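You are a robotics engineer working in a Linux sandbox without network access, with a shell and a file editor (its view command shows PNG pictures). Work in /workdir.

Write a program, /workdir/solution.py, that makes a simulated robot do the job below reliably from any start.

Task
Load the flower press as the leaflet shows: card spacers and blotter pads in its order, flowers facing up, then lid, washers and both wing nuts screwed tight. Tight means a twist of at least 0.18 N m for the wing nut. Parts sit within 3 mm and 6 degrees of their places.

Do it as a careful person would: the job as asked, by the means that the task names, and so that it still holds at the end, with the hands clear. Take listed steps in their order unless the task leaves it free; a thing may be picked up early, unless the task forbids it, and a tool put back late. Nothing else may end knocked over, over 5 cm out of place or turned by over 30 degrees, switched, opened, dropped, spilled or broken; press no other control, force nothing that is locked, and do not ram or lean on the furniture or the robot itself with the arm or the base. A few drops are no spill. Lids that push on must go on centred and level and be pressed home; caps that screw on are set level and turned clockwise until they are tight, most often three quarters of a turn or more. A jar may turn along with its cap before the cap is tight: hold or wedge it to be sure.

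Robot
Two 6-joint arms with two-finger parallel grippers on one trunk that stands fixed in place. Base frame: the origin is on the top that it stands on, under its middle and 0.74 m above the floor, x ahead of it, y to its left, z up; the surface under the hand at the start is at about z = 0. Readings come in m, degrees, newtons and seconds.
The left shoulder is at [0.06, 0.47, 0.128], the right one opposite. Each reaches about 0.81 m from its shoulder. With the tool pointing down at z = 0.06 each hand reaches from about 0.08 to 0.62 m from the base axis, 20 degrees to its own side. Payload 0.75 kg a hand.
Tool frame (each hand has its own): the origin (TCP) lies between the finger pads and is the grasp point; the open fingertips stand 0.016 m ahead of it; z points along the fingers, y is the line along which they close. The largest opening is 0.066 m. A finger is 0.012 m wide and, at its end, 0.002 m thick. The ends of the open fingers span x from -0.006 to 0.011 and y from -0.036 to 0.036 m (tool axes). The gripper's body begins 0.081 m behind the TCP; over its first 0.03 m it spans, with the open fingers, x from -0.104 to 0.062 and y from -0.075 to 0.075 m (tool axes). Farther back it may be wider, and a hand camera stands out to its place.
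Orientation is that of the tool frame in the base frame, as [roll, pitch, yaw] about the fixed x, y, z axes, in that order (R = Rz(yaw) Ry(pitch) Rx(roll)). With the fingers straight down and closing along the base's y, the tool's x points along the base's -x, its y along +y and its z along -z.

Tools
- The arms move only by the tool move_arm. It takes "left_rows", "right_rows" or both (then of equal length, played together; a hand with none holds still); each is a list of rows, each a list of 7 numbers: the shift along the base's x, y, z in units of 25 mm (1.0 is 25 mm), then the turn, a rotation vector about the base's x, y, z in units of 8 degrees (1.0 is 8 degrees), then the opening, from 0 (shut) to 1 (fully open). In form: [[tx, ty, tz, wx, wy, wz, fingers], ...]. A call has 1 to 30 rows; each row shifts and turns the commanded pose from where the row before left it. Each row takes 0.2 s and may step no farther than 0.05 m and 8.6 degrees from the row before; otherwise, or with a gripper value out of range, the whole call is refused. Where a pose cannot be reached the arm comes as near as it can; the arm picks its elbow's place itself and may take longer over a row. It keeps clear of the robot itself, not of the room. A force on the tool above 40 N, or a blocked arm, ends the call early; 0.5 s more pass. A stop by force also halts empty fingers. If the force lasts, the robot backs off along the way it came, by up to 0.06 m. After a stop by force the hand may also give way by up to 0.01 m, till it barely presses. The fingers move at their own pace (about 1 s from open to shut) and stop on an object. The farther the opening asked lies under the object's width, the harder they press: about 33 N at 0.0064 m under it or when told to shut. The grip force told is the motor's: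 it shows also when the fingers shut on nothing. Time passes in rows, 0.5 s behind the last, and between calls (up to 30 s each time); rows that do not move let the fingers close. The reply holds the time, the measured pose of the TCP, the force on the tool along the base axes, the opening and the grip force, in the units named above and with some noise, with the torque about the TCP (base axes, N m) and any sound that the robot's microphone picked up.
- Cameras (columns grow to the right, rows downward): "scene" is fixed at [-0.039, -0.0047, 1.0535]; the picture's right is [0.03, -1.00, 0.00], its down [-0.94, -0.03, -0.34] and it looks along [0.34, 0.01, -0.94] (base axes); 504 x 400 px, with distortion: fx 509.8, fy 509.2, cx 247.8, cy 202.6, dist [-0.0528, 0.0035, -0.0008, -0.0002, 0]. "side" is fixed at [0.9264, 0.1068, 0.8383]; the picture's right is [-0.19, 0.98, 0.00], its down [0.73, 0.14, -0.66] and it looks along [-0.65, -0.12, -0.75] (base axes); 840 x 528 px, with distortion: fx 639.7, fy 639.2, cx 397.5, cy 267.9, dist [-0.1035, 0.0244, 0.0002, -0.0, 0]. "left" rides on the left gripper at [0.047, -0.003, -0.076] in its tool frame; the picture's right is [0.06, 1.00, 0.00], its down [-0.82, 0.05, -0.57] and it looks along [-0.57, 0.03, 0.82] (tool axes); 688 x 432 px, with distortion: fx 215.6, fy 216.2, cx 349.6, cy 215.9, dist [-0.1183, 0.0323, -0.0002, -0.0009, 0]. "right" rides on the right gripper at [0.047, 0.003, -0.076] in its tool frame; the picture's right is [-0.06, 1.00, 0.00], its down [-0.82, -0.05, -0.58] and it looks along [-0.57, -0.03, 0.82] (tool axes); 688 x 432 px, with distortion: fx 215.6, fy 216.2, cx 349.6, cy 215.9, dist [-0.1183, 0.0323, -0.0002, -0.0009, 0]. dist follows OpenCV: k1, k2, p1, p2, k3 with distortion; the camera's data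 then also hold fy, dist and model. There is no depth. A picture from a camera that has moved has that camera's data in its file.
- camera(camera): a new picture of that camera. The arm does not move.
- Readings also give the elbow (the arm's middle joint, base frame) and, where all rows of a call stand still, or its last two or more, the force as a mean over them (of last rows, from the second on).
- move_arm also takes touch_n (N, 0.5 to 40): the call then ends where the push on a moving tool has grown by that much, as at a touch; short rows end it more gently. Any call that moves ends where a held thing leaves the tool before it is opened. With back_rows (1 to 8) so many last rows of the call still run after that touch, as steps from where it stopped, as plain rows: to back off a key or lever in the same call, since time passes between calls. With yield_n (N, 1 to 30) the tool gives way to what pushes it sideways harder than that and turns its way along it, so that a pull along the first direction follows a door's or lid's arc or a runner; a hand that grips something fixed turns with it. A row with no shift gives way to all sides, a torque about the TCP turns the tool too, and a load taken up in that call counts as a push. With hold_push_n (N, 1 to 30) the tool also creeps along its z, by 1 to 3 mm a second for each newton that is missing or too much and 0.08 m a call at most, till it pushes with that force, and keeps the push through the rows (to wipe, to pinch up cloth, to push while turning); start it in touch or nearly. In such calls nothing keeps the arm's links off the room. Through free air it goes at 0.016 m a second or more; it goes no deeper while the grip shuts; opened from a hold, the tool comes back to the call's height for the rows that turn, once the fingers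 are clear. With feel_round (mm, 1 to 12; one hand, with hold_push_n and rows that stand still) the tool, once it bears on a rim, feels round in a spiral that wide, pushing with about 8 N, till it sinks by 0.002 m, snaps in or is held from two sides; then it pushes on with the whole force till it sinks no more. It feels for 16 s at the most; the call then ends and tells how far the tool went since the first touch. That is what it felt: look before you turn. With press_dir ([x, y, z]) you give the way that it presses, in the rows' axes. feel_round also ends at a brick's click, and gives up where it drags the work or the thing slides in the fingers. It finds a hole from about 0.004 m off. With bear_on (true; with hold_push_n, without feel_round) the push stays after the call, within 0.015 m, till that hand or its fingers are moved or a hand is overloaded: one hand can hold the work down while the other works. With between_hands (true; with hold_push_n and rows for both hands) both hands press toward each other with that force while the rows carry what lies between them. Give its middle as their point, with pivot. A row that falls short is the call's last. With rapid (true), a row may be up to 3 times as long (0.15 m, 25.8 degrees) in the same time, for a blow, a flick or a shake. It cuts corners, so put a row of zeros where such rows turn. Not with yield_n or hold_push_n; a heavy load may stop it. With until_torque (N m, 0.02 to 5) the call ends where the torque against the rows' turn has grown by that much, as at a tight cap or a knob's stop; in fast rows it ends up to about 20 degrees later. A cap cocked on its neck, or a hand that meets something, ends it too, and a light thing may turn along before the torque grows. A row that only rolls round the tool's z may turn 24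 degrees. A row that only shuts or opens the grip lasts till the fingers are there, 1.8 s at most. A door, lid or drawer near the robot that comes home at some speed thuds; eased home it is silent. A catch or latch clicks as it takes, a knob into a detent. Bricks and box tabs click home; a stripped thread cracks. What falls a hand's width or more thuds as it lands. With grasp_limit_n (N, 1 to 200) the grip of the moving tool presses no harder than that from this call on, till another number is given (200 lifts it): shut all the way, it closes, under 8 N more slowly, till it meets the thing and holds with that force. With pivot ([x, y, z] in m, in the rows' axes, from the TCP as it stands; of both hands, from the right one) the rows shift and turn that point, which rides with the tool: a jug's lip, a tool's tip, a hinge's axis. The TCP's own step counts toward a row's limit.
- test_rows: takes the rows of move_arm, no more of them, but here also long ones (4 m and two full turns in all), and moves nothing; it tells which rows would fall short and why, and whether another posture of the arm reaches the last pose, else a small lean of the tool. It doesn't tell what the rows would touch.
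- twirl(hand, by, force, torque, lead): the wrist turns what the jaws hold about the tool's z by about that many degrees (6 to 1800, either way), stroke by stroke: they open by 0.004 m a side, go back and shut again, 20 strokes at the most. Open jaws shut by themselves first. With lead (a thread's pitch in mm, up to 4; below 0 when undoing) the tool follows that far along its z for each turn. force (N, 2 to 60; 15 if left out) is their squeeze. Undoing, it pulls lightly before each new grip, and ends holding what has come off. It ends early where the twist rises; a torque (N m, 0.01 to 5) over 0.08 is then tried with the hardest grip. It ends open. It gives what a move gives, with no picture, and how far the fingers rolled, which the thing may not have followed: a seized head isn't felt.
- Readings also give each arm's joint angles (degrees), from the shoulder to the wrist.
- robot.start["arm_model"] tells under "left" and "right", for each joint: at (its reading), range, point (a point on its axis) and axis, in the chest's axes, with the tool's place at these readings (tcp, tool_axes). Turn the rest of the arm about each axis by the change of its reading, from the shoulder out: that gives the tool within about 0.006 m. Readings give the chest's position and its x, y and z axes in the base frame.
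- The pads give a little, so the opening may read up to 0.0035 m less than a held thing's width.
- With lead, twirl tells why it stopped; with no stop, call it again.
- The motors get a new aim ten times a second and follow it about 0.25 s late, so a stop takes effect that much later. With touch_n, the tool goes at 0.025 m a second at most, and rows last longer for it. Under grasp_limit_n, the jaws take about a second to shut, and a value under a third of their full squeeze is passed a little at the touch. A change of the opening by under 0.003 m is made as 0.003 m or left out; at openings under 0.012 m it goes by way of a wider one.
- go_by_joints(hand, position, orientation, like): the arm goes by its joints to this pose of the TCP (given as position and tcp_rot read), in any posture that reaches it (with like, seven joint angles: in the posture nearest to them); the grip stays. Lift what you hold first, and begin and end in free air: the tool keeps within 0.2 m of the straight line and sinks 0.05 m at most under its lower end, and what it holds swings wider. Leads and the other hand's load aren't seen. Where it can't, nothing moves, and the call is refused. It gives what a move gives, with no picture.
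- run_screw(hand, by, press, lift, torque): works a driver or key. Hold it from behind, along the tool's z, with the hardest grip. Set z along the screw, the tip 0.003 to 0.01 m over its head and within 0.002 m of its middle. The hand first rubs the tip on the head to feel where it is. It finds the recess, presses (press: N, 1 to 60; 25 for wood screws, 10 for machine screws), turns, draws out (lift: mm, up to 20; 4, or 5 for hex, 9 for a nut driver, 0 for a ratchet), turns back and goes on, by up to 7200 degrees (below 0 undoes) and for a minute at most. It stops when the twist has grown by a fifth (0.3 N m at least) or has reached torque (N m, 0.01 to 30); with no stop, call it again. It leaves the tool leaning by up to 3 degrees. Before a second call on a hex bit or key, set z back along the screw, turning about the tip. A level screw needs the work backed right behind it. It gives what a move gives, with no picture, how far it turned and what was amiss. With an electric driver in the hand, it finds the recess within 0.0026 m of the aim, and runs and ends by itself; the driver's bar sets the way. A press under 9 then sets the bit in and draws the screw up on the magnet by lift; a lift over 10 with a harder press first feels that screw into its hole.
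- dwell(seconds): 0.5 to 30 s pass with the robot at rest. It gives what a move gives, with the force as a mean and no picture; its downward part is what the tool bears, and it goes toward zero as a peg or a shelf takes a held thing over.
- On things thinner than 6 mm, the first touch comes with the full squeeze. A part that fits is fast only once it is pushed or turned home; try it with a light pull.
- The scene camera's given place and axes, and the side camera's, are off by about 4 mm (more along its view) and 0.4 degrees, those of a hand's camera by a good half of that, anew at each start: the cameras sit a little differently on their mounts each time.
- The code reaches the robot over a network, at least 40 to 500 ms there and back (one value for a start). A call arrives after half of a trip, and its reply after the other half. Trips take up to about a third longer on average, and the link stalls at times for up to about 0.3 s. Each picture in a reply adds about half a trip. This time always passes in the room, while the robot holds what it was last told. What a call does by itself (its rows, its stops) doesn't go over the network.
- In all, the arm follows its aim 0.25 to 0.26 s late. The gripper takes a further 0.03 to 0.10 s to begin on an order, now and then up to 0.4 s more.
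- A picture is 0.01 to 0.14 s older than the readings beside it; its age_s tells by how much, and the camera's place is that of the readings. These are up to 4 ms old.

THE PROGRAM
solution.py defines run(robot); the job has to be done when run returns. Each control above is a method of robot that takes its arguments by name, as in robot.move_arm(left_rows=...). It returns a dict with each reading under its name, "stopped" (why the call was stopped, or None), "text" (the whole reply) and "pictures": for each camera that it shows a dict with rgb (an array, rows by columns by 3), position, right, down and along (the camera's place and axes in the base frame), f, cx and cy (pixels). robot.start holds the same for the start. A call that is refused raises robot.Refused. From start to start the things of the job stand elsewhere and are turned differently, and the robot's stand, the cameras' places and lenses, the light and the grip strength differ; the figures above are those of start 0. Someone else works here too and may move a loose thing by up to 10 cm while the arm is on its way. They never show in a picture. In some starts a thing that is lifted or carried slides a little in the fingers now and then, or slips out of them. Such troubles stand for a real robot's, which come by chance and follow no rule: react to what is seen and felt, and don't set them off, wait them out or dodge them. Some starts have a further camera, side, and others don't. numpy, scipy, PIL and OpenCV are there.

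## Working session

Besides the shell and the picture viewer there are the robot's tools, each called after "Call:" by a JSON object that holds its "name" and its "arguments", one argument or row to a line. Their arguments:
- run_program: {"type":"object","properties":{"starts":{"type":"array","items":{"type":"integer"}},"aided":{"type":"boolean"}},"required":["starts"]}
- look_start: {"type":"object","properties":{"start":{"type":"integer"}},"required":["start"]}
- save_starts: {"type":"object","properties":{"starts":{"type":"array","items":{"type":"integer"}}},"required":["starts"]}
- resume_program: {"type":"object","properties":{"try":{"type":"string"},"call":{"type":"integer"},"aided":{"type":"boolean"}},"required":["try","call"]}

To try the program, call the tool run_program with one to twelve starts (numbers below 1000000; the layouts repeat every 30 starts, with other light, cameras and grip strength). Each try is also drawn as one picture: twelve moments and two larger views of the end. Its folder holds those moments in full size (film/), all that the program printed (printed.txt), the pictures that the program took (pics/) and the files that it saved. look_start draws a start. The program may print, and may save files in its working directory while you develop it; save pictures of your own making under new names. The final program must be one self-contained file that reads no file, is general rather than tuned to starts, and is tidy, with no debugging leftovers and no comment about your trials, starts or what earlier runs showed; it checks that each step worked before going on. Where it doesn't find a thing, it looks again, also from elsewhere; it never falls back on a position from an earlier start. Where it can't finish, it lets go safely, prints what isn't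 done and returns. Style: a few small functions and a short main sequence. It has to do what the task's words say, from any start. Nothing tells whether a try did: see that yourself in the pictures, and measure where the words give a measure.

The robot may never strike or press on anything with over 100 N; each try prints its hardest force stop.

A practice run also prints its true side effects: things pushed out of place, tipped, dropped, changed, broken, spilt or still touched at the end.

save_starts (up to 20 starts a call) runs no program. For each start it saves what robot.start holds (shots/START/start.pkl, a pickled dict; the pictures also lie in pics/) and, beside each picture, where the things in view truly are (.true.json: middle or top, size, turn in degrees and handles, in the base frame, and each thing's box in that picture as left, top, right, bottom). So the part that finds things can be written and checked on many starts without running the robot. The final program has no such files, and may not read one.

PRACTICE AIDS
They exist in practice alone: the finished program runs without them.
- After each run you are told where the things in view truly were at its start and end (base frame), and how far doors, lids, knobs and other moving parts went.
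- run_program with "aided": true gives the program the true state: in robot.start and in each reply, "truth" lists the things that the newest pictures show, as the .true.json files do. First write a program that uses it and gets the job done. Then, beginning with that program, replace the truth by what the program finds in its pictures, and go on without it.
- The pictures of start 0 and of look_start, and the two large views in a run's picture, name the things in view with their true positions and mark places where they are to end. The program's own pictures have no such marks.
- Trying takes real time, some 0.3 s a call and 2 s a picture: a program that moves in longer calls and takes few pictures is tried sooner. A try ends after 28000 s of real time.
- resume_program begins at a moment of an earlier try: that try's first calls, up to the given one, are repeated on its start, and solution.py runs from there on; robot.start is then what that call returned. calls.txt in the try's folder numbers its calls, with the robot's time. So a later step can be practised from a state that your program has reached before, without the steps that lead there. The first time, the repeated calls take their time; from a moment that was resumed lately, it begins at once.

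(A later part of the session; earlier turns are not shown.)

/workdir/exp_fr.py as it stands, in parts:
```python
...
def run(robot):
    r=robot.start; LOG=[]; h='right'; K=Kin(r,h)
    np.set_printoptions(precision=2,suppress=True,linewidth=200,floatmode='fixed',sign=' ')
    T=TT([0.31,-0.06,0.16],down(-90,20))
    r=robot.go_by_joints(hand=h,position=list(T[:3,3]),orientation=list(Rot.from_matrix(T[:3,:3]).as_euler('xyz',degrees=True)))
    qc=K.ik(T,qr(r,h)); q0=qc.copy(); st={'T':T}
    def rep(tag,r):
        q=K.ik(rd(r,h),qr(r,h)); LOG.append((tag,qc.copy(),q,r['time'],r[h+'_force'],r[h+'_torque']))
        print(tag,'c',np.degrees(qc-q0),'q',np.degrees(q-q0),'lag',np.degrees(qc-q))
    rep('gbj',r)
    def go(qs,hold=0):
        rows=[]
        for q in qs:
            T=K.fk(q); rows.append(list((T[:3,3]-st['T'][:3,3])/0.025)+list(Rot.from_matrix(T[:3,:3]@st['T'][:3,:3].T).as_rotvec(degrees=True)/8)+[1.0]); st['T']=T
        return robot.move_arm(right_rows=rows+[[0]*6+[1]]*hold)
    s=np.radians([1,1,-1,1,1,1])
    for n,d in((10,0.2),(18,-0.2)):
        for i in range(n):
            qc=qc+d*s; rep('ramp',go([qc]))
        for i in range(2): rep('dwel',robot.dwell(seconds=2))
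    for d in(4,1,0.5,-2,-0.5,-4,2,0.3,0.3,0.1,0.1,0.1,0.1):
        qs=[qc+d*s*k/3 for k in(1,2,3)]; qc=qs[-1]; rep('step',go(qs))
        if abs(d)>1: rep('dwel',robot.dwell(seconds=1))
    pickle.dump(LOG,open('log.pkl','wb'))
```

```bash
cd /workdir; mkdir -p src; cat > src/a_base.py <<'E'
"""Load the flower press: spacers and pads in the leaflet's order, lid, washers, wing nuts.

The hand cameras find the parts and, in the same filter, calibrate the arms. Every part is
measured again in the fingers before it is set on the studs.
"""
import cv2
import numpy as np
from scipy.optimize import least_squares
from scipy.spatial.transform import Rotation

# Sizes of the kit (m).
BOARD_SIZE, BOARD_TOP = (0.31, 0.84), 0.012
PLATE_SIZE, HOLE_AT, HOLE_RADIUS = (0.048, 0.17), 0.07, 0.004
RACK_TOP, BASE_TOP, STUD_TOP = 0.020, 0.024, 0.085
WASHER_RADIUS, WASHER_BORE = 0.011, 0.0033
THICKNESS = {"lid": 0.010, "base": 0.012, "board": 0.012}

# Colours relative to the board's: log(red/green), log(blue/green), log(green).
PALETTE = {
    "card": (0.45, -0.52, -0.03), "pink": (0.44, 0.11, 0.32), "blue": (-0.25, 0.17, 0.47),
    "yellow": (0.13, -0.85, 0.68), "green": (-0.20, -0.40, 0.57), "wood": (0.24, -0.44, 0.50),
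    "table": (0.12, -0.22, 0.49), "board": (0.0, 0.0, 0.0), "white": (0.10, -0.12, 0.70),
}

# The gripper (m) and the joints (rad).
FULL_OPENING, FINGERTIP, PAD_MIDDLE = 0.066, 0.016, 0.003
FRICTION = np.radians([0.27, 0.68, 0.55, 0.18, 0.25, 0.22])
SAG = np.radians([0.0, -0.11, -0.095, 0.0, 0.0, 0.0])
X, Y, Z = np.eye(3)


class Failed(Exception):
    """A step that could not be done."""


# ---------------------------------------------------------------- poses

def pose(position=(0, 0, 0), rotation=np.eye(3)):
    T = np.eye(4)
    T[:3, :3], T[:3, 3] = rotation, position
    return T


def inverse(T):
    return pose(-T[:3, :3].T @ T[:3, 3], T[:3, :3].T)


def carry(T, points):
    return np.asarray(points) @ T[:3, :3].T + T[:3, 3]


def twist(x):
    """The pose for a shift and a rotation vector."""
    return pose(x[:3], cv2.Rodrigues(np.array(x[3:], float))[0])


def untwist(T):
    return np.r_[T[:3, 3], Rotation.from_matrix(T[:3, :3]).as_rotvec()]


def gap(goal, T):
    """Shift and rotation vector that lead from T to goal, in the base's axes."""
    return np.r_[goal[:3, 3] - T[:3, 3], Rotation.from_matrix(goal[:3, :3] @ T[:3, :3].T).as_rotvec()]


def turn(axis, degrees):
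    return twist(np.r_[0, 0, 0, np.radians(degrees) * np.asarray(axis, float)])


def shifted(T, shift):
    return pose(shift) @ T


def downward(position, yaw=0.0, tilt=0.0):
    """A tool pose pointing down; a positive tilt brings the camera over the fingertips."""
    return pose(position) @ turn(Z, yaw) @ turn(Y, 180 + tilt)


def heading(vector):
    return np.degrees(np.arctan2(vector[1], vector[0]))


def wrap(degrees, period=360):
    return (degrees + period / 2) % period - period / 2


def unit(v):
    return v / (np.linalg.norm(v, axis=-1, keepdims=True) + 1e-12)


def pad(depth):
    """The frame between the pads, that far behind the fingertips."""
    return pose([PAD_MIDDLE, 0, FINGERTIP - depth])

E
cat > src/b_arm.py <<'E'

# ---------------------------------------------------------------- arms

class Arm:
    """One arm: its kinematics, their calibration, and moves that allow for joint friction."""

    MOVING = [0, 1, 3, 4, 5, 6]
    # Joint zeros, flex under gravity, camera mount, foot of the arm, link lengths.
    SIGMA = np.r_[[0.045] * 6, [0.001] * 2, [0.003] * 3, [0.004] * 3, [0.0015] * 3, [0.004] * 3,
                  [0.0006] * 2]

    def __init__(self, robot, name):
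        start = robot.start
        model = start["arm_model"][name]
        chest = pose(start["chest position"], np.array(start["chest axes"]).T)
        self.robot, self.name, self.side = robot, name, 1 if name == "left" else -1
        self.zero = np.radians(model["at"])[self.MOVING]
        self.limits = np.radians(model["range"])[self.MOVING]
        self.points = carry(chest, np.array(model["point"])[self.MOVING])
        self.axes = unit(np.array(model["axis"])[self.MOVING]) @ chest[:3, :3].T
        self.home = chest @ pose(model["tcp"], Rotation.from_matrix(np.array(model["tool_axes"]).T).as_matrix())
        self.nominal_mount = inverse(self.home) @ camera_pose(start["pictures"][name])
        self.calibration = np.zeros(len(self.SIGMA))
        self.bias, self.lead = np.zeros(6), np.zeros(6)
        self.opening, self.held, self.white = FULL_OPENING, None, None
        self.note(start)
        self.command = self.chain(self.q)[0]

    def chain(self, q, stretch=(0, 0)):
        """The tool's pose, its Jacobian and the joints' places at these angles."""
        T, axes, points = np.eye(4), [], []
        for j, (axis, point, angle) in enumerate(zip(self.axes, self.points, q - self.zero)):
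            if j in (2, 4):
                T = T @ pose(unit(point - self.points[j // 2]) * stretch[j // 4])
            axes.append(T[:3, :3] @ axis)
            points.append(T[:3, :3] @ point + T[:3, 3])
            R = cv2.Rodrigues(axis * angle)[0]
            T = T @ pose(point - R @ point, R)
        T, axes, points = T @ self.home, np.array(axes), np.array(points)
        return T, np.vstack([np.cross(axes, T[:3, 3] - points).T, axes.T]), points

    def load(self, q):
        """The torque of gravity on shoulder and elbow, for 1 kg each at elbow, wrist and hand."""
        T, J, points = self.chain(q)
        masses = np.array([points[2], points[4], carry(T, [0, 0, -0.11])])
        torque = [np.cross(masses - points[j], -9.8 * Z).sum(0) @ J[3:, j] for j in (1, 2)]
        return np.r_[0, torque, 0, 0, 0]

    def tool(self, q=None, change=0.0):
        """Where the tool truly is at these readings."""
        q, c = self.q if q is None else q, self.calibration + change
        flex = np.r_[0, c[6:8], 0, 0, 0] * self.load(q)
        return twist(c[14:20]) @ self.chain(q + c[:6] + flex, c[20:22])[0]

    def mount(self, change=0.0):
        return self.nominal_mount @ twist((self.calibration + change)[8:14])

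    def camera(self, q, change=0.0):
        return self.tool(q, change) @ self.mount(change)

    def adjust(self, change):
        self.calibration = self.calibration + change

    def solve(self, goal, q=None):
        """The readings at which the tool is truly at goal, or None if it is out of reach."""
        if q is None:
            wrist = carry(goal, [0, 0, -0.2]) - self.points[0]
            q = np.radians([heading(wrist) * self.axes[0, 2], 10, 90, 0, 80, 0])
            for _ in range(12):
                T, J, _ = self.chain(q)
                error = np.r_[goal[:3, 3] - T[:3, 3], 0.3 * np.cross(T[:3, 2], goal[:3, 2])]
                J = np.vstack([J[:3], 0.3 * (J[3:] - np.outer(T[:3, 2], T[:3, 2] @ J[3:]))])
                q = q + np.clip(np.linalg.solve(J.T @ J + 1e-3 * np.eye(6), J.T @ error), -0.4, 0.4)
            T, J, _ = self.chain(q)
            q[5] = np.radians(wrap(np.degrees(gap(goal, T)[3:] @ J[3:, 5])))
        for _ in range(25):
            error = gap(goal, self.tool(q))
            if np.abs(error).max() < 2e-5:
                margin = np.radians([3, 3, 18, 3, 3, 5])
                inside = (q > self.limits[:, 0] + margin) & (q < self.limits[:, 1] - margin)
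                return q if inside.all() else None
            J = self.chain(q)[1]
            q = q + np.clip(np.linalg.solve(J.T @ J + 1e-6 * np.eye(6), J.T @ error), -0.3, 0.3)
        return None

    def note(self, reply):
        """Take over the readings of a reply."""
        name = self.name
        q = np.radians(reply[name + "_joint angles"])[self.MOVING]
        read = pose(reply[name + "_position"],
                    Rotation.from_euler("xyz", reply[name + "_tcp_rot"], degrees=True).as_matrix())
        T, J, _ = self.chain(q)
        weight = 1 / np.r_[[1e-4] * 3, [8e-4] * 3] ** 2
        self.q = q + np.linalg.solve(J.T @ (J * weight[:, None]) + np.eye(6) / 8e-4 ** 2,
                                     J.T @ (weight * gap(read, T)))
        self.width, self.squeeze = reply[name + "_width"], reply[name + "_gripper_force"]
        self.force, self.torque = np.array(reply[name + "_force"]), np.array(reply[name + "_torque"])

    def send(self, commands, **options):
        """Play commanded poses, one a row; the reason for a stop, or None."""
        rows, last = [], self.command
        for T in commands:
            step = gap(T, last)
            roll = abs(step[3:] @ last[:3, 2])
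            most = 23 if np.linalg.norm(step[3:]) - roll < 1e-9 else 8.4
            count = int(max(np.linalg.norm(step[:3]) / 0.048, np.degrees(np.linalg.norm(step[3:])) / most)) + 1
            row = np.r_[step[:3] / 0.025, np.degrees(step[3:]) / 8] / count
            rows += [row.tolist() + [float(np.clip(self.opening / FULL_OPENING, 0, 1))]] * count
            last = T
        for first in range(0, len(rows), 30):
            reply = self.robot.move_arm(**{self.name + "_rows": rows[first:first + 30]}, **options)
            self.note(reply)
            if reply["stopped"]:
                self.command = self.chain(self.q + SAG * self.load(self.q) + self.bias)[0]
                return reply["stopped"]
        self.command = last
        return None

    def follow(self, path, rest=1, learn=0.0, **options):
        """Lead the joints along path, each ahead of its aim by its friction."""
        commands, last = [], self.q
        for i, q in enumerate(path):
            ahead = path[min(i + 1, len(path) - 1)]
            self.lead = np.clip((ahead - last) / np.radians(0.06), -1, 1)
            aim = q + SAG * self.load(q) + self.bias + FRICTION * self.lead
            commands.append(self.chain(aim)[0])
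            last = q
        stopped = self.send(commands + commands[-1:] * rest, **options)
        if not stopped:
            self.bias = self.bias + learn * np.clip(path[-1] - self.q, -0.03, 0.03)
        return stopped

    def route(self, goals, speed):
        """Joint angles, one set a row, on straight lines through goals, easing in at the last."""
        path, q, T = [], self.q, self.tool()
        for goal in goals:
            near = np.linalg.norm(gap(goal, T)[3:]) < 0.5
            end = self.solve(goal, q) if near else None
            end = self.solve(goal) if end is None else end
            if end is None:
                raise Failed(f"the {self.name} hand cannot reach {goal[:3, 3].round(3)}")
            shift = goal[:3, 3] - T[:3, 3]
            rows = max(np.linalg.norm(shift) / (0.2 * speed), np.abs(end - q).max() / np.radians(7.5))
            parts = np.linspace(0, 1, int(rows) + 2)[1:]
            if goal is goals[-1] and rows > 1:
                parts = np.sin(np.linspace(0, np.pi / 2, int(1.35 * rows) + 2)[1:])
            for part in parts:
                between = q + part * (end - q)
                straight = self.solve(pose(T[:3, 3] + part * shift, self.tool(between)[:3, :3]), between)
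                path.append(between if straight is None else straight)
            q, T = end, goal
        return path

    def go(self, *goals, speed=0.17, opening=None, rest=1, learn=0.7, **options):
        """Move the tool through goals."""
        if opening is not None:
            self.opening = opening
        return self.follow(self.route(goals, speed), rest, learn, **options)

    def settle(self, goal, frame=np.eye(4), within=(0.0007, 0.001, 1.0), tries=6):
        """Correct until frame, which rides on the tool, is at goal: sideways, in height, in degrees."""
        for attempt in range(tries + 1):
            error = gap(goal, self.tool() @ frame)
            sizes = np.linalg.norm(error[:2]), abs(error[2]), np.degrees(np.linalg.norm(error[3:]))
            if np.all(np.array(sizes) < within):
                return True
            if attempt < tries:
                self.go(goal @ inverse(frame), speed=0.04, rest=1, learn=0.6)
        return False

    def grip(self, opening, **options):
        """Open or shut the fingers where the hand stands."""
        self.opening = opening
        return self.send([self.command] * 2, **options)

    def resync(self):
        """In free air, make the commanded pose a known one."""
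        T = self.chain(self.q + SAG * self.load(self.q))[0]
        angles = Rotation.from_matrix(T[:3, :3]).as_euler("xyz", degrees=True)
        like = np.insert(np.degrees(self.q), 2, 0.0)
        self.note(self.robot.go_by_joints(hand=self.name, position=T[:3, 3].tolist(),
                                          orientation=angles.tolist(), like=like.tolist()))
        self.command, self.bias = T, np.zeros(6)

E
cat > src/c_see.py <<'E'

# ---------------------------------------------------------------- pictures

def camera_pose(picture):
    axes = np.array([picture["right"], picture["down"], picture["along"]]).T
    return pose(picture["position"], Rotation.from_matrix(axes).as_matrix())


def disc(radius):
    return cv2.getStructuringElement(cv2.MORPH_ELLIPSE, (2 * radius + 1,) * 2)


def log_colour(rgb):
    c = np.log(np.asarray(rgb, np.float32) + 2)
    return np.stack([c[..., 0] - c[..., 1], c[..., 2] - c[..., 1], c[..., 1]], -1)


class View:
    """A picture with its lens and the camera's pose."""

    def __init__(self, picture, arm=None):
        self.image = picture["rgb"].astype(np.float32)
        self.size = np.array(self.image.shape[1::-1])
        self.focal = np.array([picture["f"], picture.get("fy", picture["f"])])
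        self.middle = np.array([picture["cx"], picture["cy"]])
        self.distortion = np.array(picture.get("dist", np.zeros(5)), float)
        self.arm, self.q = arm, arm.q if arm else None
        self.pose = arm.camera(arm.q) if arm else camera_pose(picture)
        self.colour = log_colour(cv2.GaussianBlur(self.image, (0, 0), 0.8))
        self.board = self.board_colour() if arm is None or arm.white is None else arm.white
        self.colour -= self.board
        self.fingers = self.finger_mask() if arm else np.zeros(self.image.shape[:2], np.uint8)
        self.hidden = cv2.dilate(self.fingers, disc(4))

    def board_colour(self):
        """The board's colour under this light: the commonest bluish grey that is not very bright."""
        c = self.colour[::3, ::3].reshape(-1, 3)
        c = c[(c[:, 2] > np.log(48)) & (c[:, 2] < np.log(165)) & (np.abs(c[:, 0] + c[:, 1]) < 0.25)]
        blue = c[:, 1] - c[:, 0]
        bins = np.arange(-0.3, 0.45, 0.02)
        counts = np.convolve(np.histogram(blue, bins)[0], [1, 2, 3, 2, 1], "same")
        peak = bins[np.flatnonzero(counts > 0.35 * counts.max())[-1]]
        return np.median(c[np.abs(blue - peak + 0.02) < 0.07], axis=0)

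    def finger_mask(self):
        """The black regions that reach into the picture from its lower part."""
        bright = cv2.GaussianBlur(self.image.max(2), (0, 0), 1.2)
        limit = 0.52 * np.exp(self.board[2])
        dark = cv2.morphologyEx((bright < limit).astype(np.uint8), cv2.MORPH_OPEN, disc(2))
        dark[:int(0.33 * self.size[1])] = 0
        labels = cv2.connectedComponents(dark)[1]
        return (np.isin(labels, labels[-1]) & (labels > 0)).astype(np.uint8)

    def lens(self, points):
        """Pixels of points given in the camera's frame."""
        u = np.clip(points[..., :2] / np.maximum(points[..., 2:], 1e-3), -5, 5)
        x, y = u[..., :1], u[..., 1:]
        r2 = x * x + y * y
        k1, k2, p1, p2, k3 = self.distortion
        skew = np.concatenate([2 * p1 * x * y + p2 * (r2 + 2 * x * x), p1 * (r2 + 2 * y * y) + 2 * p2 * x * y], -1)
        return (u * (1 + r2 * (k1 + r2 * (k2 + r2 * k3))) + skew) * self.focal + self.middle

    def pixels(self, points):
        return self.lens(carry(inverse(self.pose), points))

    def rays(self, pixels):
        K = np.array([[self.focal[0], 0, self.middle[0]], [0, self.focal[1], self.middle[1]], [0, 0, 1]])
        u = cv2.undistortPointsIter(np.array(pixels, float).reshape(-1, 1, 2), K, self.distortion,
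                                    None, None, (3, 40, 1e-8)).reshape(-1, 2)
        return unit(np.c_[u, np.ones(len(u))]) @ self.pose[:3, :3].T

    @staticmethod
    def sample(layer, pixels, outside=0):
        pixels = pixels.astype(np.float32)
        return cv2.remap(layer, pixels[..., 0], pixels[..., 1], cv2.INTER_LINEAR, borderValue=outside)

    def hide(self, points):
        """Mark what lies behind these points' hull as hidden."""
        mask = np.zeros_like(self.hidden)
        outline = cv2.convexHull(np.clip(self.pixels(points), -3000, 3000).astype(np.int32))
        self.hidden = self.hidden | cv2.dilate(cv2.fillConvexPoly(mask, outline, 1), disc(5))

    def from_above(self, height, step=0.0015):
        """The plane at this height as a map: its points, their colours, and which are in sight."""
        x, y = np.meshgrid(np.arange(0.02, 0.64, step), np.arange(-0.58, 0.58, step), indexing="ij")
        points = np.stack([x, y, np.full_like(x, height)], -1)
        pixels = self.pixels(points)
        steep = unit(self.pose[:3, 3] - points)[..., 2] > 0.5
        return points, self.sample(self.colour, pixels), steep & (self.sample(self.hidden, pixels, 1) == 0)


def classify(colour):
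    """The name in PALETTE nearest to each colour."""
    names = np.array(list(PALETTE))
    distances = [(((colour - c) * [1, 1, 0.35]) ** 2).sum(-1) for c in PALETTE.values()]
    return names[np.argmin(distances, axis=0)]


class Part:
    """A flat part. Its frame lies in the middle of its top face, with y along its length."""

    def __init__(self, kind, where):
        self.kind, self.pose, self.state = kind, where, "loose"
        self.thickness = THICKNESS.get(kind, 0.004)
        if kind == "washer":
            edges = [self.circle(0, WASHER_RADIUS, 1, 36), self.circle(0, WASHER_BORE, -1, 16)]
        else:
            edges = [self.rectangle(*(BOARD_SIZE if kind == "board" else PLATE_SIZE))]
        if kind not in ("washer", "board", "base"):
            edges += [self.circle(y, HOLE_RADIUS, -1, 14) for y in (-HOLE_AT, HOLE_AT)]
        self.points, self.normals = (np.concatenate(e) for e in zip(*edges))
        inside, outside = {"lid": ("wood", "board"), "base": ("wood", "board"), "washer": ("white", "board"),
                           "board": ("board", "table")}.get(kind, (kind, "board"))
        rgb = [np.exp(np.array([c[0], 0, c[1]]) + c[2]) for c in (PALETTE[inside], PALETTE[outside])]
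        self.contrast = (rgb[0] - rgb[1]) / ((rgb[0] - rgb[1]) ** 2).sum()

    @staticmethod
    def rectangle(width, length):
        spacing = 0.01 if length < 0.5 else 0.015
        points, normals = [], []
        for sign in (-1, 1):
            for y in np.arange(spacing / 2, length, spacing) - length / 2:
                points.append([sign * width / 2, y, 0])
                normals.append(sign * X)
            for x in np.linspace(-0.42, 0.42, max(9, int(width / spacing))) * width:
                points.append([x, sign * length / 2, 0])
                normals.append(sign * Y)
        return np.array(points), np.array(normals)

    @staticmethod
    def circle(y, radius, outward, count):
        angles = np.arange(count) * 2 * np.pi / count
        ring = np.c_[np.cos(angles), np.sin(angles), np.zeros(count)]
        return radius * ring + y * Y, outward * ring

    def adjust(self, change):
        self.pose = self.pose @ twist(change)

    def edges(self, view, relative, reach, hidden=None):
        """Seek the top face's edges within reach pixels of where the pose in the camera puts them.

        Gives the points in sight, the pixels found, the edges' normals there and their weights.
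        """
        hidden = view.hidden if hidden is None else hidden
        points = carry(relative, self.points)
        normals = self.normals @ relative[:3, :3].T
        pixels = view.lens(points)
        along = unit(view.lens(points + 1e-4 * np.cross(relative[:3, 2], normals)) - pixels)
        across = np.c_[along[:, 1], -along[:, 0]]
        across *= np.sign(((view.lens(points + 1e-4 * normals) - pixels) * across).sum(1))[:, None]
        steps = np.arange(-reach - 1, reach + 1.01, 0.5)
        lines = pixels[:, None] + steps[:, None] * across[:, None]
        steep = -unit(points) @ relative[:3, 2] > 0.35
        clear = (view.sample(hidden, lines, 1).max(1) == 0) & (points[:, 2] > 0.03) & steep
        if clear.sum() < 6:
            return None
        profile = view.sample(view.image, lines[clear]) @ self.contrast / np.exp(view.board[2])
        fall, steps = profile[:, :-2] - profile[:, 2:], steps[1:-1]
        best = np.clip((fall * (1 - 0.3 * (steps / reach) ** 2)).argmax(1), 1, len(steps) - 2)
        a, b, c = (fall[np.arange(len(best)), best + i] for i in (-1, 0, 1))
        offset = steps[best] + 0.5 * np.clip(0.5 * (a - c) / np.minimum(a - 2 * b + c, -1e-6), -1, 1)
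        wall = ((view.lens(points - self.thickness * relative[:3, 2]) - pixels) * across).sum(1)[clear]
        weights = (b > 0.07) * np.where((wall > 0.3) & (self.kind != "board"), 0.1, 1.0)
        return self.points[clear], pixels[clear] + offset[:, None] * across[clear], across[clear], weights


def edge_errors(view, relative, found):
    """The edges' distances (pixels) from the model, and their slopes for a twist of the camera's frame."""
    points, pixels, across, _ = found
    points = carry(relative, points)
    here = view.lens(points)
    slopes = np.stack([((view.lens(points + 1e-5 * e) - here) * across).sum(1) / 1e-5 for e in np.eye(3)], 1)
    return ((here - pixels) * across).sum(1), np.c_[slopes, np.cross(points, slopes)]


def adjoint(T):
    R, p = T[:3, :3], T[:3, 3]
    return np.block([[R, np.cross(p, R.T).T], [np.zeros((3, 3)), R]])


def share_matched(errors, weights):
    return np.mean((np.abs(errors) < np.where(weights < 1, 1.5, 0.8)) & (weights > 0))


def fit_alone(view, part, relative, sigma, reaches=(8, 5, 3, 2), hidden=None):
    """Fit a part's pose in the camera's frame; gives it and the share of the edges that match."""
    change, share = np.zeros(6), 0.0
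    for reach in reaches:
        found = part.edges(view, relative @ twist(change), reach, hidden)
        if found is None:
            return relative, 0.0
        for _ in range(4):
            errors, slopes = edge_errors(view, relative @ twist(change), found)
            slopes = slopes @ adjoint(relative @ twist(change))
            weights = found[3] / (1 + (errors / (0.2 * reach)) ** 2) / 0.4 ** 2
            change -= np.linalg.solve(slopes.T @ (slopes * weights[:, None]) + np.diag(sigma ** -2.0),
                                      slopes.T @ (weights * errors) + change / sigma ** 2)
        share = share_matched(errors, found[3])
    return relative @ twist(change), share


def find_parts(view):
    """The plates and washers that lie wholly in sight, as (kind, pose of the top face)."""
    step, found = 0.0015, []
    points, colour, visible = view.from_above(BASE_TOP, step)
    names = classify(colour)
    names[~visible | (colour[..., 2] < -0.6)] = "board"
    taken = np.zeros(names.shape, np.uint8)
    for name in ("card", "pink", "blue", "yellow", "green", "wood", "white"):
        mask = ((names == name) & (taken == 0)).astype(np.uint8)
        if name == "white":
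            mask = (np.isin(names, ("white", "table")) & (taken == 0) & (colour[..., 2] > 0.25)).astype(np.uint8)
        mask = cv2.morphologyEx(mask, cv2.MORPH_OPEN, disc(1))
        filled = cv2.drawContours(np.zeros_like(mask), cv2.findContours(
            mask, cv2.RETR_EXTERNAL, cv2.CHAIN_APPROX_SIMPLE)[0], -1, 1, -1) if name != "white" else mask
        filled = cv2.morphologyEx(filled, cv2.MORPH_CLOSE, disc(3))
        filled = cv2.morphologyEx(filled, cv2.MORPH_OPEN, disc(4 if name == "white" else 7))
        for contour in cv2.findContours(filled, cv2.RETR_EXTERNAL, cv2.CHAIN_APPROX_NONE)[0]:
            box = cv2.boxPoints(cv2.minAreaRect(contour))[:, ::-1] * step + points[0, 0, :2]
            short, long = sorted([box[1] - box[0], box[2] - box[1]], key=np.linalg.norm)
            width, length = np.linalg.norm(short), np.linalg.norm(long)
            inside = cv2.drawContours(np.zeros_like(mask), [contour], -1, 1, -1)
            if name == "white":
                around = (cv2.dilate(inside, disc(9)) > cv2.dilate(inside, disc(4))) & visible
                fits = 0.017 < width and length < 0.03 and np.mean(names[around] == "board") > 0.8
                kind, long = "washer", Y
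            else:
                fits = 0.038 < width < 0.066 and 0.145 < length < 0.205
                fits = fits and cv2.contourArea(contour) * step ** 2 > 0.72 * width * length
                plain = np.mean(colour[inside > 0][:, 0] < -0.2) < 0.03
                kind = name if name != "wood" else "base" if plain else "lid"
            if fits and visible[cv2.dilate(inside, disc(1)) > 0].mean() > 0.99:
                top = RACK_TOP + THICKNESS["lid"] if kind == "lid" else BASE_TOP
                middle, eye = np.r_[box.mean(0), BASE_TOP], view.pose[:3, 3]
                middle = middle + (eye - middle) * (top - BASE_TOP) / (eye[2] - BASE_TOP)
                found.append((kind, pose(middle) @ turn(Z, wrap(heading(long) - 90, 180))))
                taken |= cv2.dilate(inside, disc(2))
    return found

E
cat > an/t_find.py <<'E'
import sys,json,glob,pickle,time
exec(open('src/a_base.py').read()+open('src/b_arm.py').read()+open('src/c_see.py').read())
class R: pass
for s in range(40):
    d=pickle.load(open(f'shots/{s}/start.pkl','rb')); T=sum([json.load(open(f))['things'] for f in glob.glob(f'shots/{s}/pics/*.true.json')],[])
    r=R(); r.start=d; out=''
    for h in('scene','left','right'):
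        v=View(d['pictures'][h],Arm(r,h) if h!='scene' else None); t=time.time()
        out+=' | %s'%np.round(v.board,2)[:2]
        for k,P in find_parts(v):
            e=min((np.linalg.norm(np.array(t['centre'])[:2]-P[:2,3]),t['name']) for t in T if t['name']!='flower press board')
            ok={'card':'card spacer','lid':'press lid','base':'press base','washer':'nylon washer'}.get(k,'blotter pad')==e[1]
            out+=' %s%.0f%s'%(k[:2],e[0]*1e3,'' if ok else '!!')
    print(s,out)
print(time.time())
E
time python3 an/t_find.py
```

```text
0  | [-0.07  0.08] ca8 ca16 bl9 ba9 wa9 wa10 | [-0.09  0.07] ca17 ba27 wa45 wa4 | [-0.12  0.1 ] ca20 ca24 ba12 wa19 wa7
1  | [-0.04  0.04] ca323 ca4 ca2 bl4 ba3 wa2 wa4 | [-0.03  0.04] ca14 ca2 bl3 ba7 wa5 wa12 | [-0.01  0.03] ca7 ca5 ba11 wa8 wa15
2  | [ 0.04 -0.01] ca13 ca16 pi17 bl13 gr14 wa14 | [0.01 0.04] ca13 bl11 ba10 wa10 wa16 | [-0.05  0.06] ca28 ca8 ca8 bl32 gr26 ba16 wa18 wa13
3  | [-0.03  0.  ] ca4 ca9 ca2 ca8 pi2 bl6 ba5 wa2 | [-0.04 -0.  ] ca13 ca16 bl16 ba20 wa15 wa25 | [-0.06  0.03] ca15 ca21 ca16 gr13 li3 ba6 wa6
4  | [0.01 0.01] ca4 ca6 ca3 ca5 ca3 pi5 gr4 wa5 wa5 | [-0.06  0.05] ca10 pi16 bl10 ba3 wa9 wa5 | [-0.03  0.03] ca14 ca22 ye28 ba27 wa14 wa43
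5  | [ 0.03 -0.02] pi4 gr2 ba5!! ba3!! wa8 | [-0.07  0.03] ca35 ca25 pi37 bl26 ba19 wa11 wa21 | [-0.05  0.02] ca56!! ca26 ca18 pi38 bl49!! ye39 li38 ba25
6  | [-0.02  0.07] ca14 pi13 bl11 wa12 | [-0.01  0.06] ca5 bl7 wa13 wa3 | [0.02 0.03] ca27 ca23 gr51 wa24 wa35
7  | [ 0.05 -0.16] ca9 ca9 pi2 bl8 | [-0.03  0.03] ca6 ca7 bl8 gr6 ba13 wa21 | [-0.05  0.06] ca21 pi20
8  | [0.01 0.  ] ca13 ca11 ca12 pi11 li13 ba9 wa10 | [-0.02  0.03] ca35 ca18 bl14 wa22 wa43 | [-0.02  0.05] ca12 ca11 gr23 ba7 wa10 wa16
9  | [-0.05  0.01] ca5 ca3 bl4 ye4 ba5 wa5 | [ 0.03 -0.02] ca1 bl2 ba9 wa4 wa9 | [ 0.16 -0.09] ca8 ba9 wa19 wa9
10  | [-0.09  0.09] ca4 bl3 ba5 | [-0.06  0.06] ca15 bl13 wa23 wa42 | [-0.06  0.11] ca26 ca4 ca27 gr5 wa19 wa10
11  | [-0.12  0.12] ca9 ca13 bl10 li14 ba12 wa11 | [-0.07  0.1 ] ca21 ca6 bl4 wa8 wa19 | [-0.08  0.1 ] ca28 ca4 ca2 ba12 wa8
12  | [-0.01  0.04] ca7 ca6 ca7 ca7 pi5 wa5 | [-0.05  0.02] ca12 ca9 bl8 wa7 wa9 | [-0.02  0.01] ca27 ca38 ca26 gr34
13  | [-0.01  0.06] ca3 ca11 ca5 ca10 ca8 pi6 gr12 li6 wa8 wa11 | [0.03 0.02] ca16 ca4 bl6 wa5 | [-0.01  0.03] ca22 ca26 ca23 gr39 wa26 wa21
14  | [0.02 0.02] ca11 ca10 ca5 gr10 ba9 wa10 wa9 | [0.02 0.01] ca17 gr18 li29 wa20 | [-0.02  0.03] ca11 ca17 pi16 ye11 ba7 wa12 wa13
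15  | [-0.04  0.04] ca11 ca16 bl12 ba11 wa10 | [-0.03  0.04] ca9 bl12 wa15 wa8 | [0.02 0.01] ca26 ca28 gr42!! ba9 wa11 wa24
16  | [-0.07  0.04] ca15 ca7 ca4 bl8 gr9 ba7 wa7 wa230!! | [-0.05  0.04] ca16 ca18 ye30 gr20 ba33 wa20 | [-0.1   0.07] ca14 ca13 ca15 pi15 gr12 li12 ba4 wa8
17  | [-0.06  0.03] ca15 ca7 ca13 bl7 ye10 ba9 wa11 wa9 | [-0.06  0.03] ca15 ca13 bl13 ba22 wa22 wa14 | [-0.04  0.03] ca14 ca19 ca15 pi14 ye10 gr12 ba12 wa12 wa9
18  | [ 0.09 -0.08] ca2 pi6 bl4 | [-0.04  0.08] ca28 ca20 bl19 ba19 wa23 | [-0.06  0.1 ] ca12 ca10 gr25 ba8 wa9 wa16
19  | [-0.08  0.1 ] ca8 ca3 ca8 ca3 ca6 pi6 gr8 li3 ba4 wa6 wa6 | [-0.06  0.13] ca19 ca13 bl13 ba11 wa13 wa13 | [-0.06  0.1 ] ca32 ca37 gr41!! ba18 wa11 wa29
20  | [ 0.04 -0.09] ca6 pi7 bl7 | [-0.11  0.12] ca18 ca11 bl9 ye18 gr15 ba16 wa30 | [-0.05  0.1 ] ca17 ca25 ca20 li11 ba13 wa10
21  | [-0.08  0.09] ca12 ca8 ca11 bl7 ba9 wa10 wa8 | [-0.07  0.11] ca3 ca5 bl7 gr7 wa14 | [-0.04  0.08] ca22 ca25 pi22 ba10 wa20 wa8
22  | [-0.02  0.07] ca1 ca4 ca1 pi2 bl3 wa2 wa2 | [-0.05  0.12] ca6 ca9 bl6 ba13 wa9 | [-0.12  0.13] ca25 ca20 li21 wa21
23  | [-0.01 -0.13] ca8 pi7 bl7 | [-0.04  0.02] ca18 ca13 bl11 gr15 wa19 | [-0.04  0.03] ca20 ca29 ca20 gr25 wa13
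24  | [-0.07  0.02] ca9 ca3 ca6 bl3 ba3 wa4 | [-0.02  0.  ] ca20 bl20 ba17 wa31 wa22 | [-0.05 -0.01] ca35 ca31 ba31 wa32
25  | [-0.07  0.09] ca9 ca10 ca7 ca7 bl10 gr9 ba7 wa9 wa6 | [-0.03  0.06] ca9 ye9 gr8 li14 wa10 | [-0.06  0.06] ca11 ca12 gr14 ba10 wa13 wa12
26  | [0.01 0.02] ca7 ca5 ca8 pi7 ba6 wa5 | [ 0.04 -0.01] ca17 ca10 bl9 ba1 wa7 wa9 | [-0.01  0.01] ca15 ca17 ca20 li4 ba6
27  | [-0.07  0.08] ca4 ca4 ca7 bl4 ye4 gr4 ba5 wa4 wa5 | [0.02 0.02] ca24 gr29 wa41 | [-0.05  0.11] ca45 pi44 ye24 gr48 li26 ba25 wa27 wa30
28  | [-0.   -0.01] ca6 pi5 bl6 ba7 wa5 | [-0.07  0.03] ca26 ca15 bl14 ba17 wa18 wa20 | [-0.01 -0.01] ca25 ca28 ca28 gr48 ba22 wa29 wa19
29  | [-0.01  0.06] ca13 ca12 pi12 ba10 wa10 wa10 | [-0.01  0.05] ca12 ca15 bl15 ba11 wa14 | [-0.01  0.06] ca18 ca20 ba12 wa16 wa11
30  | [-0.05  0.04] ca10 ca7 ca6 bl9 gr10 ba8 wa9 wa7 | [-0.01 -0.01] ca15 ca14 gr11 | [-0.01  0.02] ca16 ca20 ba12 wa23 wa3
31  | [-0.03  0.07] ca7 ca7 ca5 pi7 ye5 li8 ba4 wa6 | [-0.06  0.05] ca4 bl5 wa2 wa13 | [-0.07  0.07] ca11 ca10 ca9 wa11 wa13
32  | [-0.1   0.08] ca5 ca7 ca4 ca7 ca2 pi4 gr8 wa5 wa8 | [-0.03  0.03] ca13 bl11 ba16 wa13 wa24 | [-0.04  0.02] ca29 ca9 ca9 wa12
33  | [-0.05  0.03] ca7 ca2 bl5 li3 ba3 ba314!! | [-0.02  0.02] ca19 ca21 bl20 ba23 wa15 wa25 | [-0.04  0.02] ca11 ca12 gr14 li6 ba4 wa8
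34  | [ 0.11 -0.17] ca9 pi3 | [-0.04  0.06] ca10 bl9 ba3 wa10 wa6 | [0.04 0.04] ca26 ca34 gr51!! ba27 wa15 wa39
35  | [-0.04  0.08] ca8 ca7 ca329 ca7 ba11 wa7 | [-0.    0.05] ca19 ca20 bl22 wa8 wa25 | [0.   0.02] ca18 pi29 gr75!! wa51 wa23
36  | [-0.03  0.06] ca2 pi1 bl4 li4 wa4 | [0.01 0.04] ca6 bl8 wa22 wa7 | [-0.    0.05] ca22 ca18 ba18 wa19 wa28
37  | [-0.05  0.  ] ca3 ca6 ca3 ca6 ca2 pi3 ye4 gr6 li5 wa4 wa5 | [-0.06  0.02] ca6 ca5 pi24 bl5 gr5 ba11 wa5 wa16 | [-0.   -0.02] ca6 ca18 ca17 ba5 wa14
38  | [-0.05  0.06] ca1 ca2 ca1 bl2 ye1 ba1 wa2 wa2 | [-0.04  0.04] ca15 bl10 ba21 wa17 wa32 | [-0.04  0.05] ca13 ca18 ca11 gr24 ba9 wa10 wa17
39  | [-0.05  0.09] ca6 ca7 ca7 ca5 pi5 ye8 li5 ba6 wa6 | [-0.06  0.09] ca3 bl4 wa6 wa10 | [-0.05  0.08] ca26 ca14 ca11 ba13 wa13
1798261684.8064268
real	0m45.325s
user	0m42.973s
sys	0m3.317s
```

```bash
cd /workdir; ls; wc src/*; cat src/a_base.py
```

```text
an
crop.py
exp_fr.py
mm.py
mont.py
pics
runs
shots
solution.py
src
start0
t.py
tab.py
v
   94   378  2853 src/a_base.py
  184  1112  9496 src/b_arm.py
  239  1522 12632 src/c_see.py
  517  3012 24981 total
"""Load the flower press: spacers and pads in the leaflet's order, lid, washers, wing nuts.

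The hand cameras find the parts and, in the same filter, calibrate the arms. Every part is
measured again in the fingers before it is set on the studs.
"""
import cv2
import numpy as np
from scipy.optimize import least_squares
from scipy.spatial.transform import Rotation

# Sizes of the kit (m).
BOARD_SIZE, BOARD_TOP = (0.31, 0.84), 0.012
PLATE_SIZE, HOLE_AT, HOLE_RADIUS = (0.048, 0.17), 0.07, 0.004
RACK_TOP, BASE_TOP, STUD_TOP = 0.020, 0.024, 0.085
WASHER_RADIUS, WASHER_BORE = 0.011, 0.0033
THICKNESS = {"lid": 0.010, "base": 0.012, "board": 0.012}

# Colours relative to the board's: log(red/green), log(blue/green), log(green).
PALETTE = {
    "card": (0.45, -0.52, -0.03), "pink": (0.44, 0.11, 0.32), "blue": (-0.25, 0.17, 0.47),
    "yellow": (0.13, -0.85, 0.68), "green": (-0.20, -0.40, 0.57), "wood": (0.24, -0.44, 0.50),
    "table": (0.12, -0.22, 0.49), "board": (0.0, 0.0, 0.0), "white": (0.10, -0.12, 0.70),
}

# The gripper (m) and the joints (rad).
FULL_OPENING, FINGERTIP, PAD_MIDDLE = 0.066, 0.016, 0.003
FRICTION = np.radians([0.27, 0.68, 0.55, 0.18, 0.25, 0.22])
SAG = np.radians([0.0, -0.11, -0.095, 0.0, 0.0, 0.0])
X, Y, Z = np.eye(3)


class Failed(Exception):
    """A step that could not be done."""


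# ---------------------------------------------------------------- poses

def pose(position=(0, 0, 0), rotation=np.eye(3)):
    T = np.eye(4)
    T[:3, :3], T[:3, 3] = rotation, position
    return T


def inverse(T):
    return pose(-T[:3, :3].T @ T[:3, 3], T[:3, :3].T)


def carry(T, points):
    return np.asarray(points) @ T[:3, :3].T + T[:3, 3]


def twist(x):
    """The pose for a shift and a rotation vector."""
    return pose(x[:3], cv2.Rodrigues(np.array(x[3:], float))[0])


def untwist(T):
    return np.r_[T[:3, 3], Rotation.from_matrix(T[:3, :3]).as_rotvec()]


def gap(goal, T):
    """Shift and rotation vector that lead from T to goal, in the base's axes."""
    return np.r_[goal[:3, 3] - T[:3, 3], Rotation.from_matrix(goal[:3, :3] @ T[:3, :3].T).as_rotvec()]


def turn(axis, degrees):
    return twist(np.r_[0, 0, 0, np.radians(degrees) * np.asarray(axis, float)])


def shifted(T, shift):
    return pose(shift) @ T


def downward(position, yaw=0.0, tilt=0.0):
    """A tool pose pointing down; a positive tilt brings the camera over the fingertips."""
    return pose(position) @ turn(Z, yaw) @ turn(Y, 180 + tilt)


def heading(vector):
    return np.degrees(np.arctan2(vector[1], vector[0]))


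def wrap(degrees, period=360):
    return (degrees + period / 2) % period - period / 2


def unit(v):
    return v / (np.linalg.norm(v, axis=-1, keepdims=True) + 1e-12)


def pad(depth):
    """The frame between the pads, that far behind the fingertips."""
    return pose([PAD_MIDDLE, 0, FINGERTIP - depth])
```

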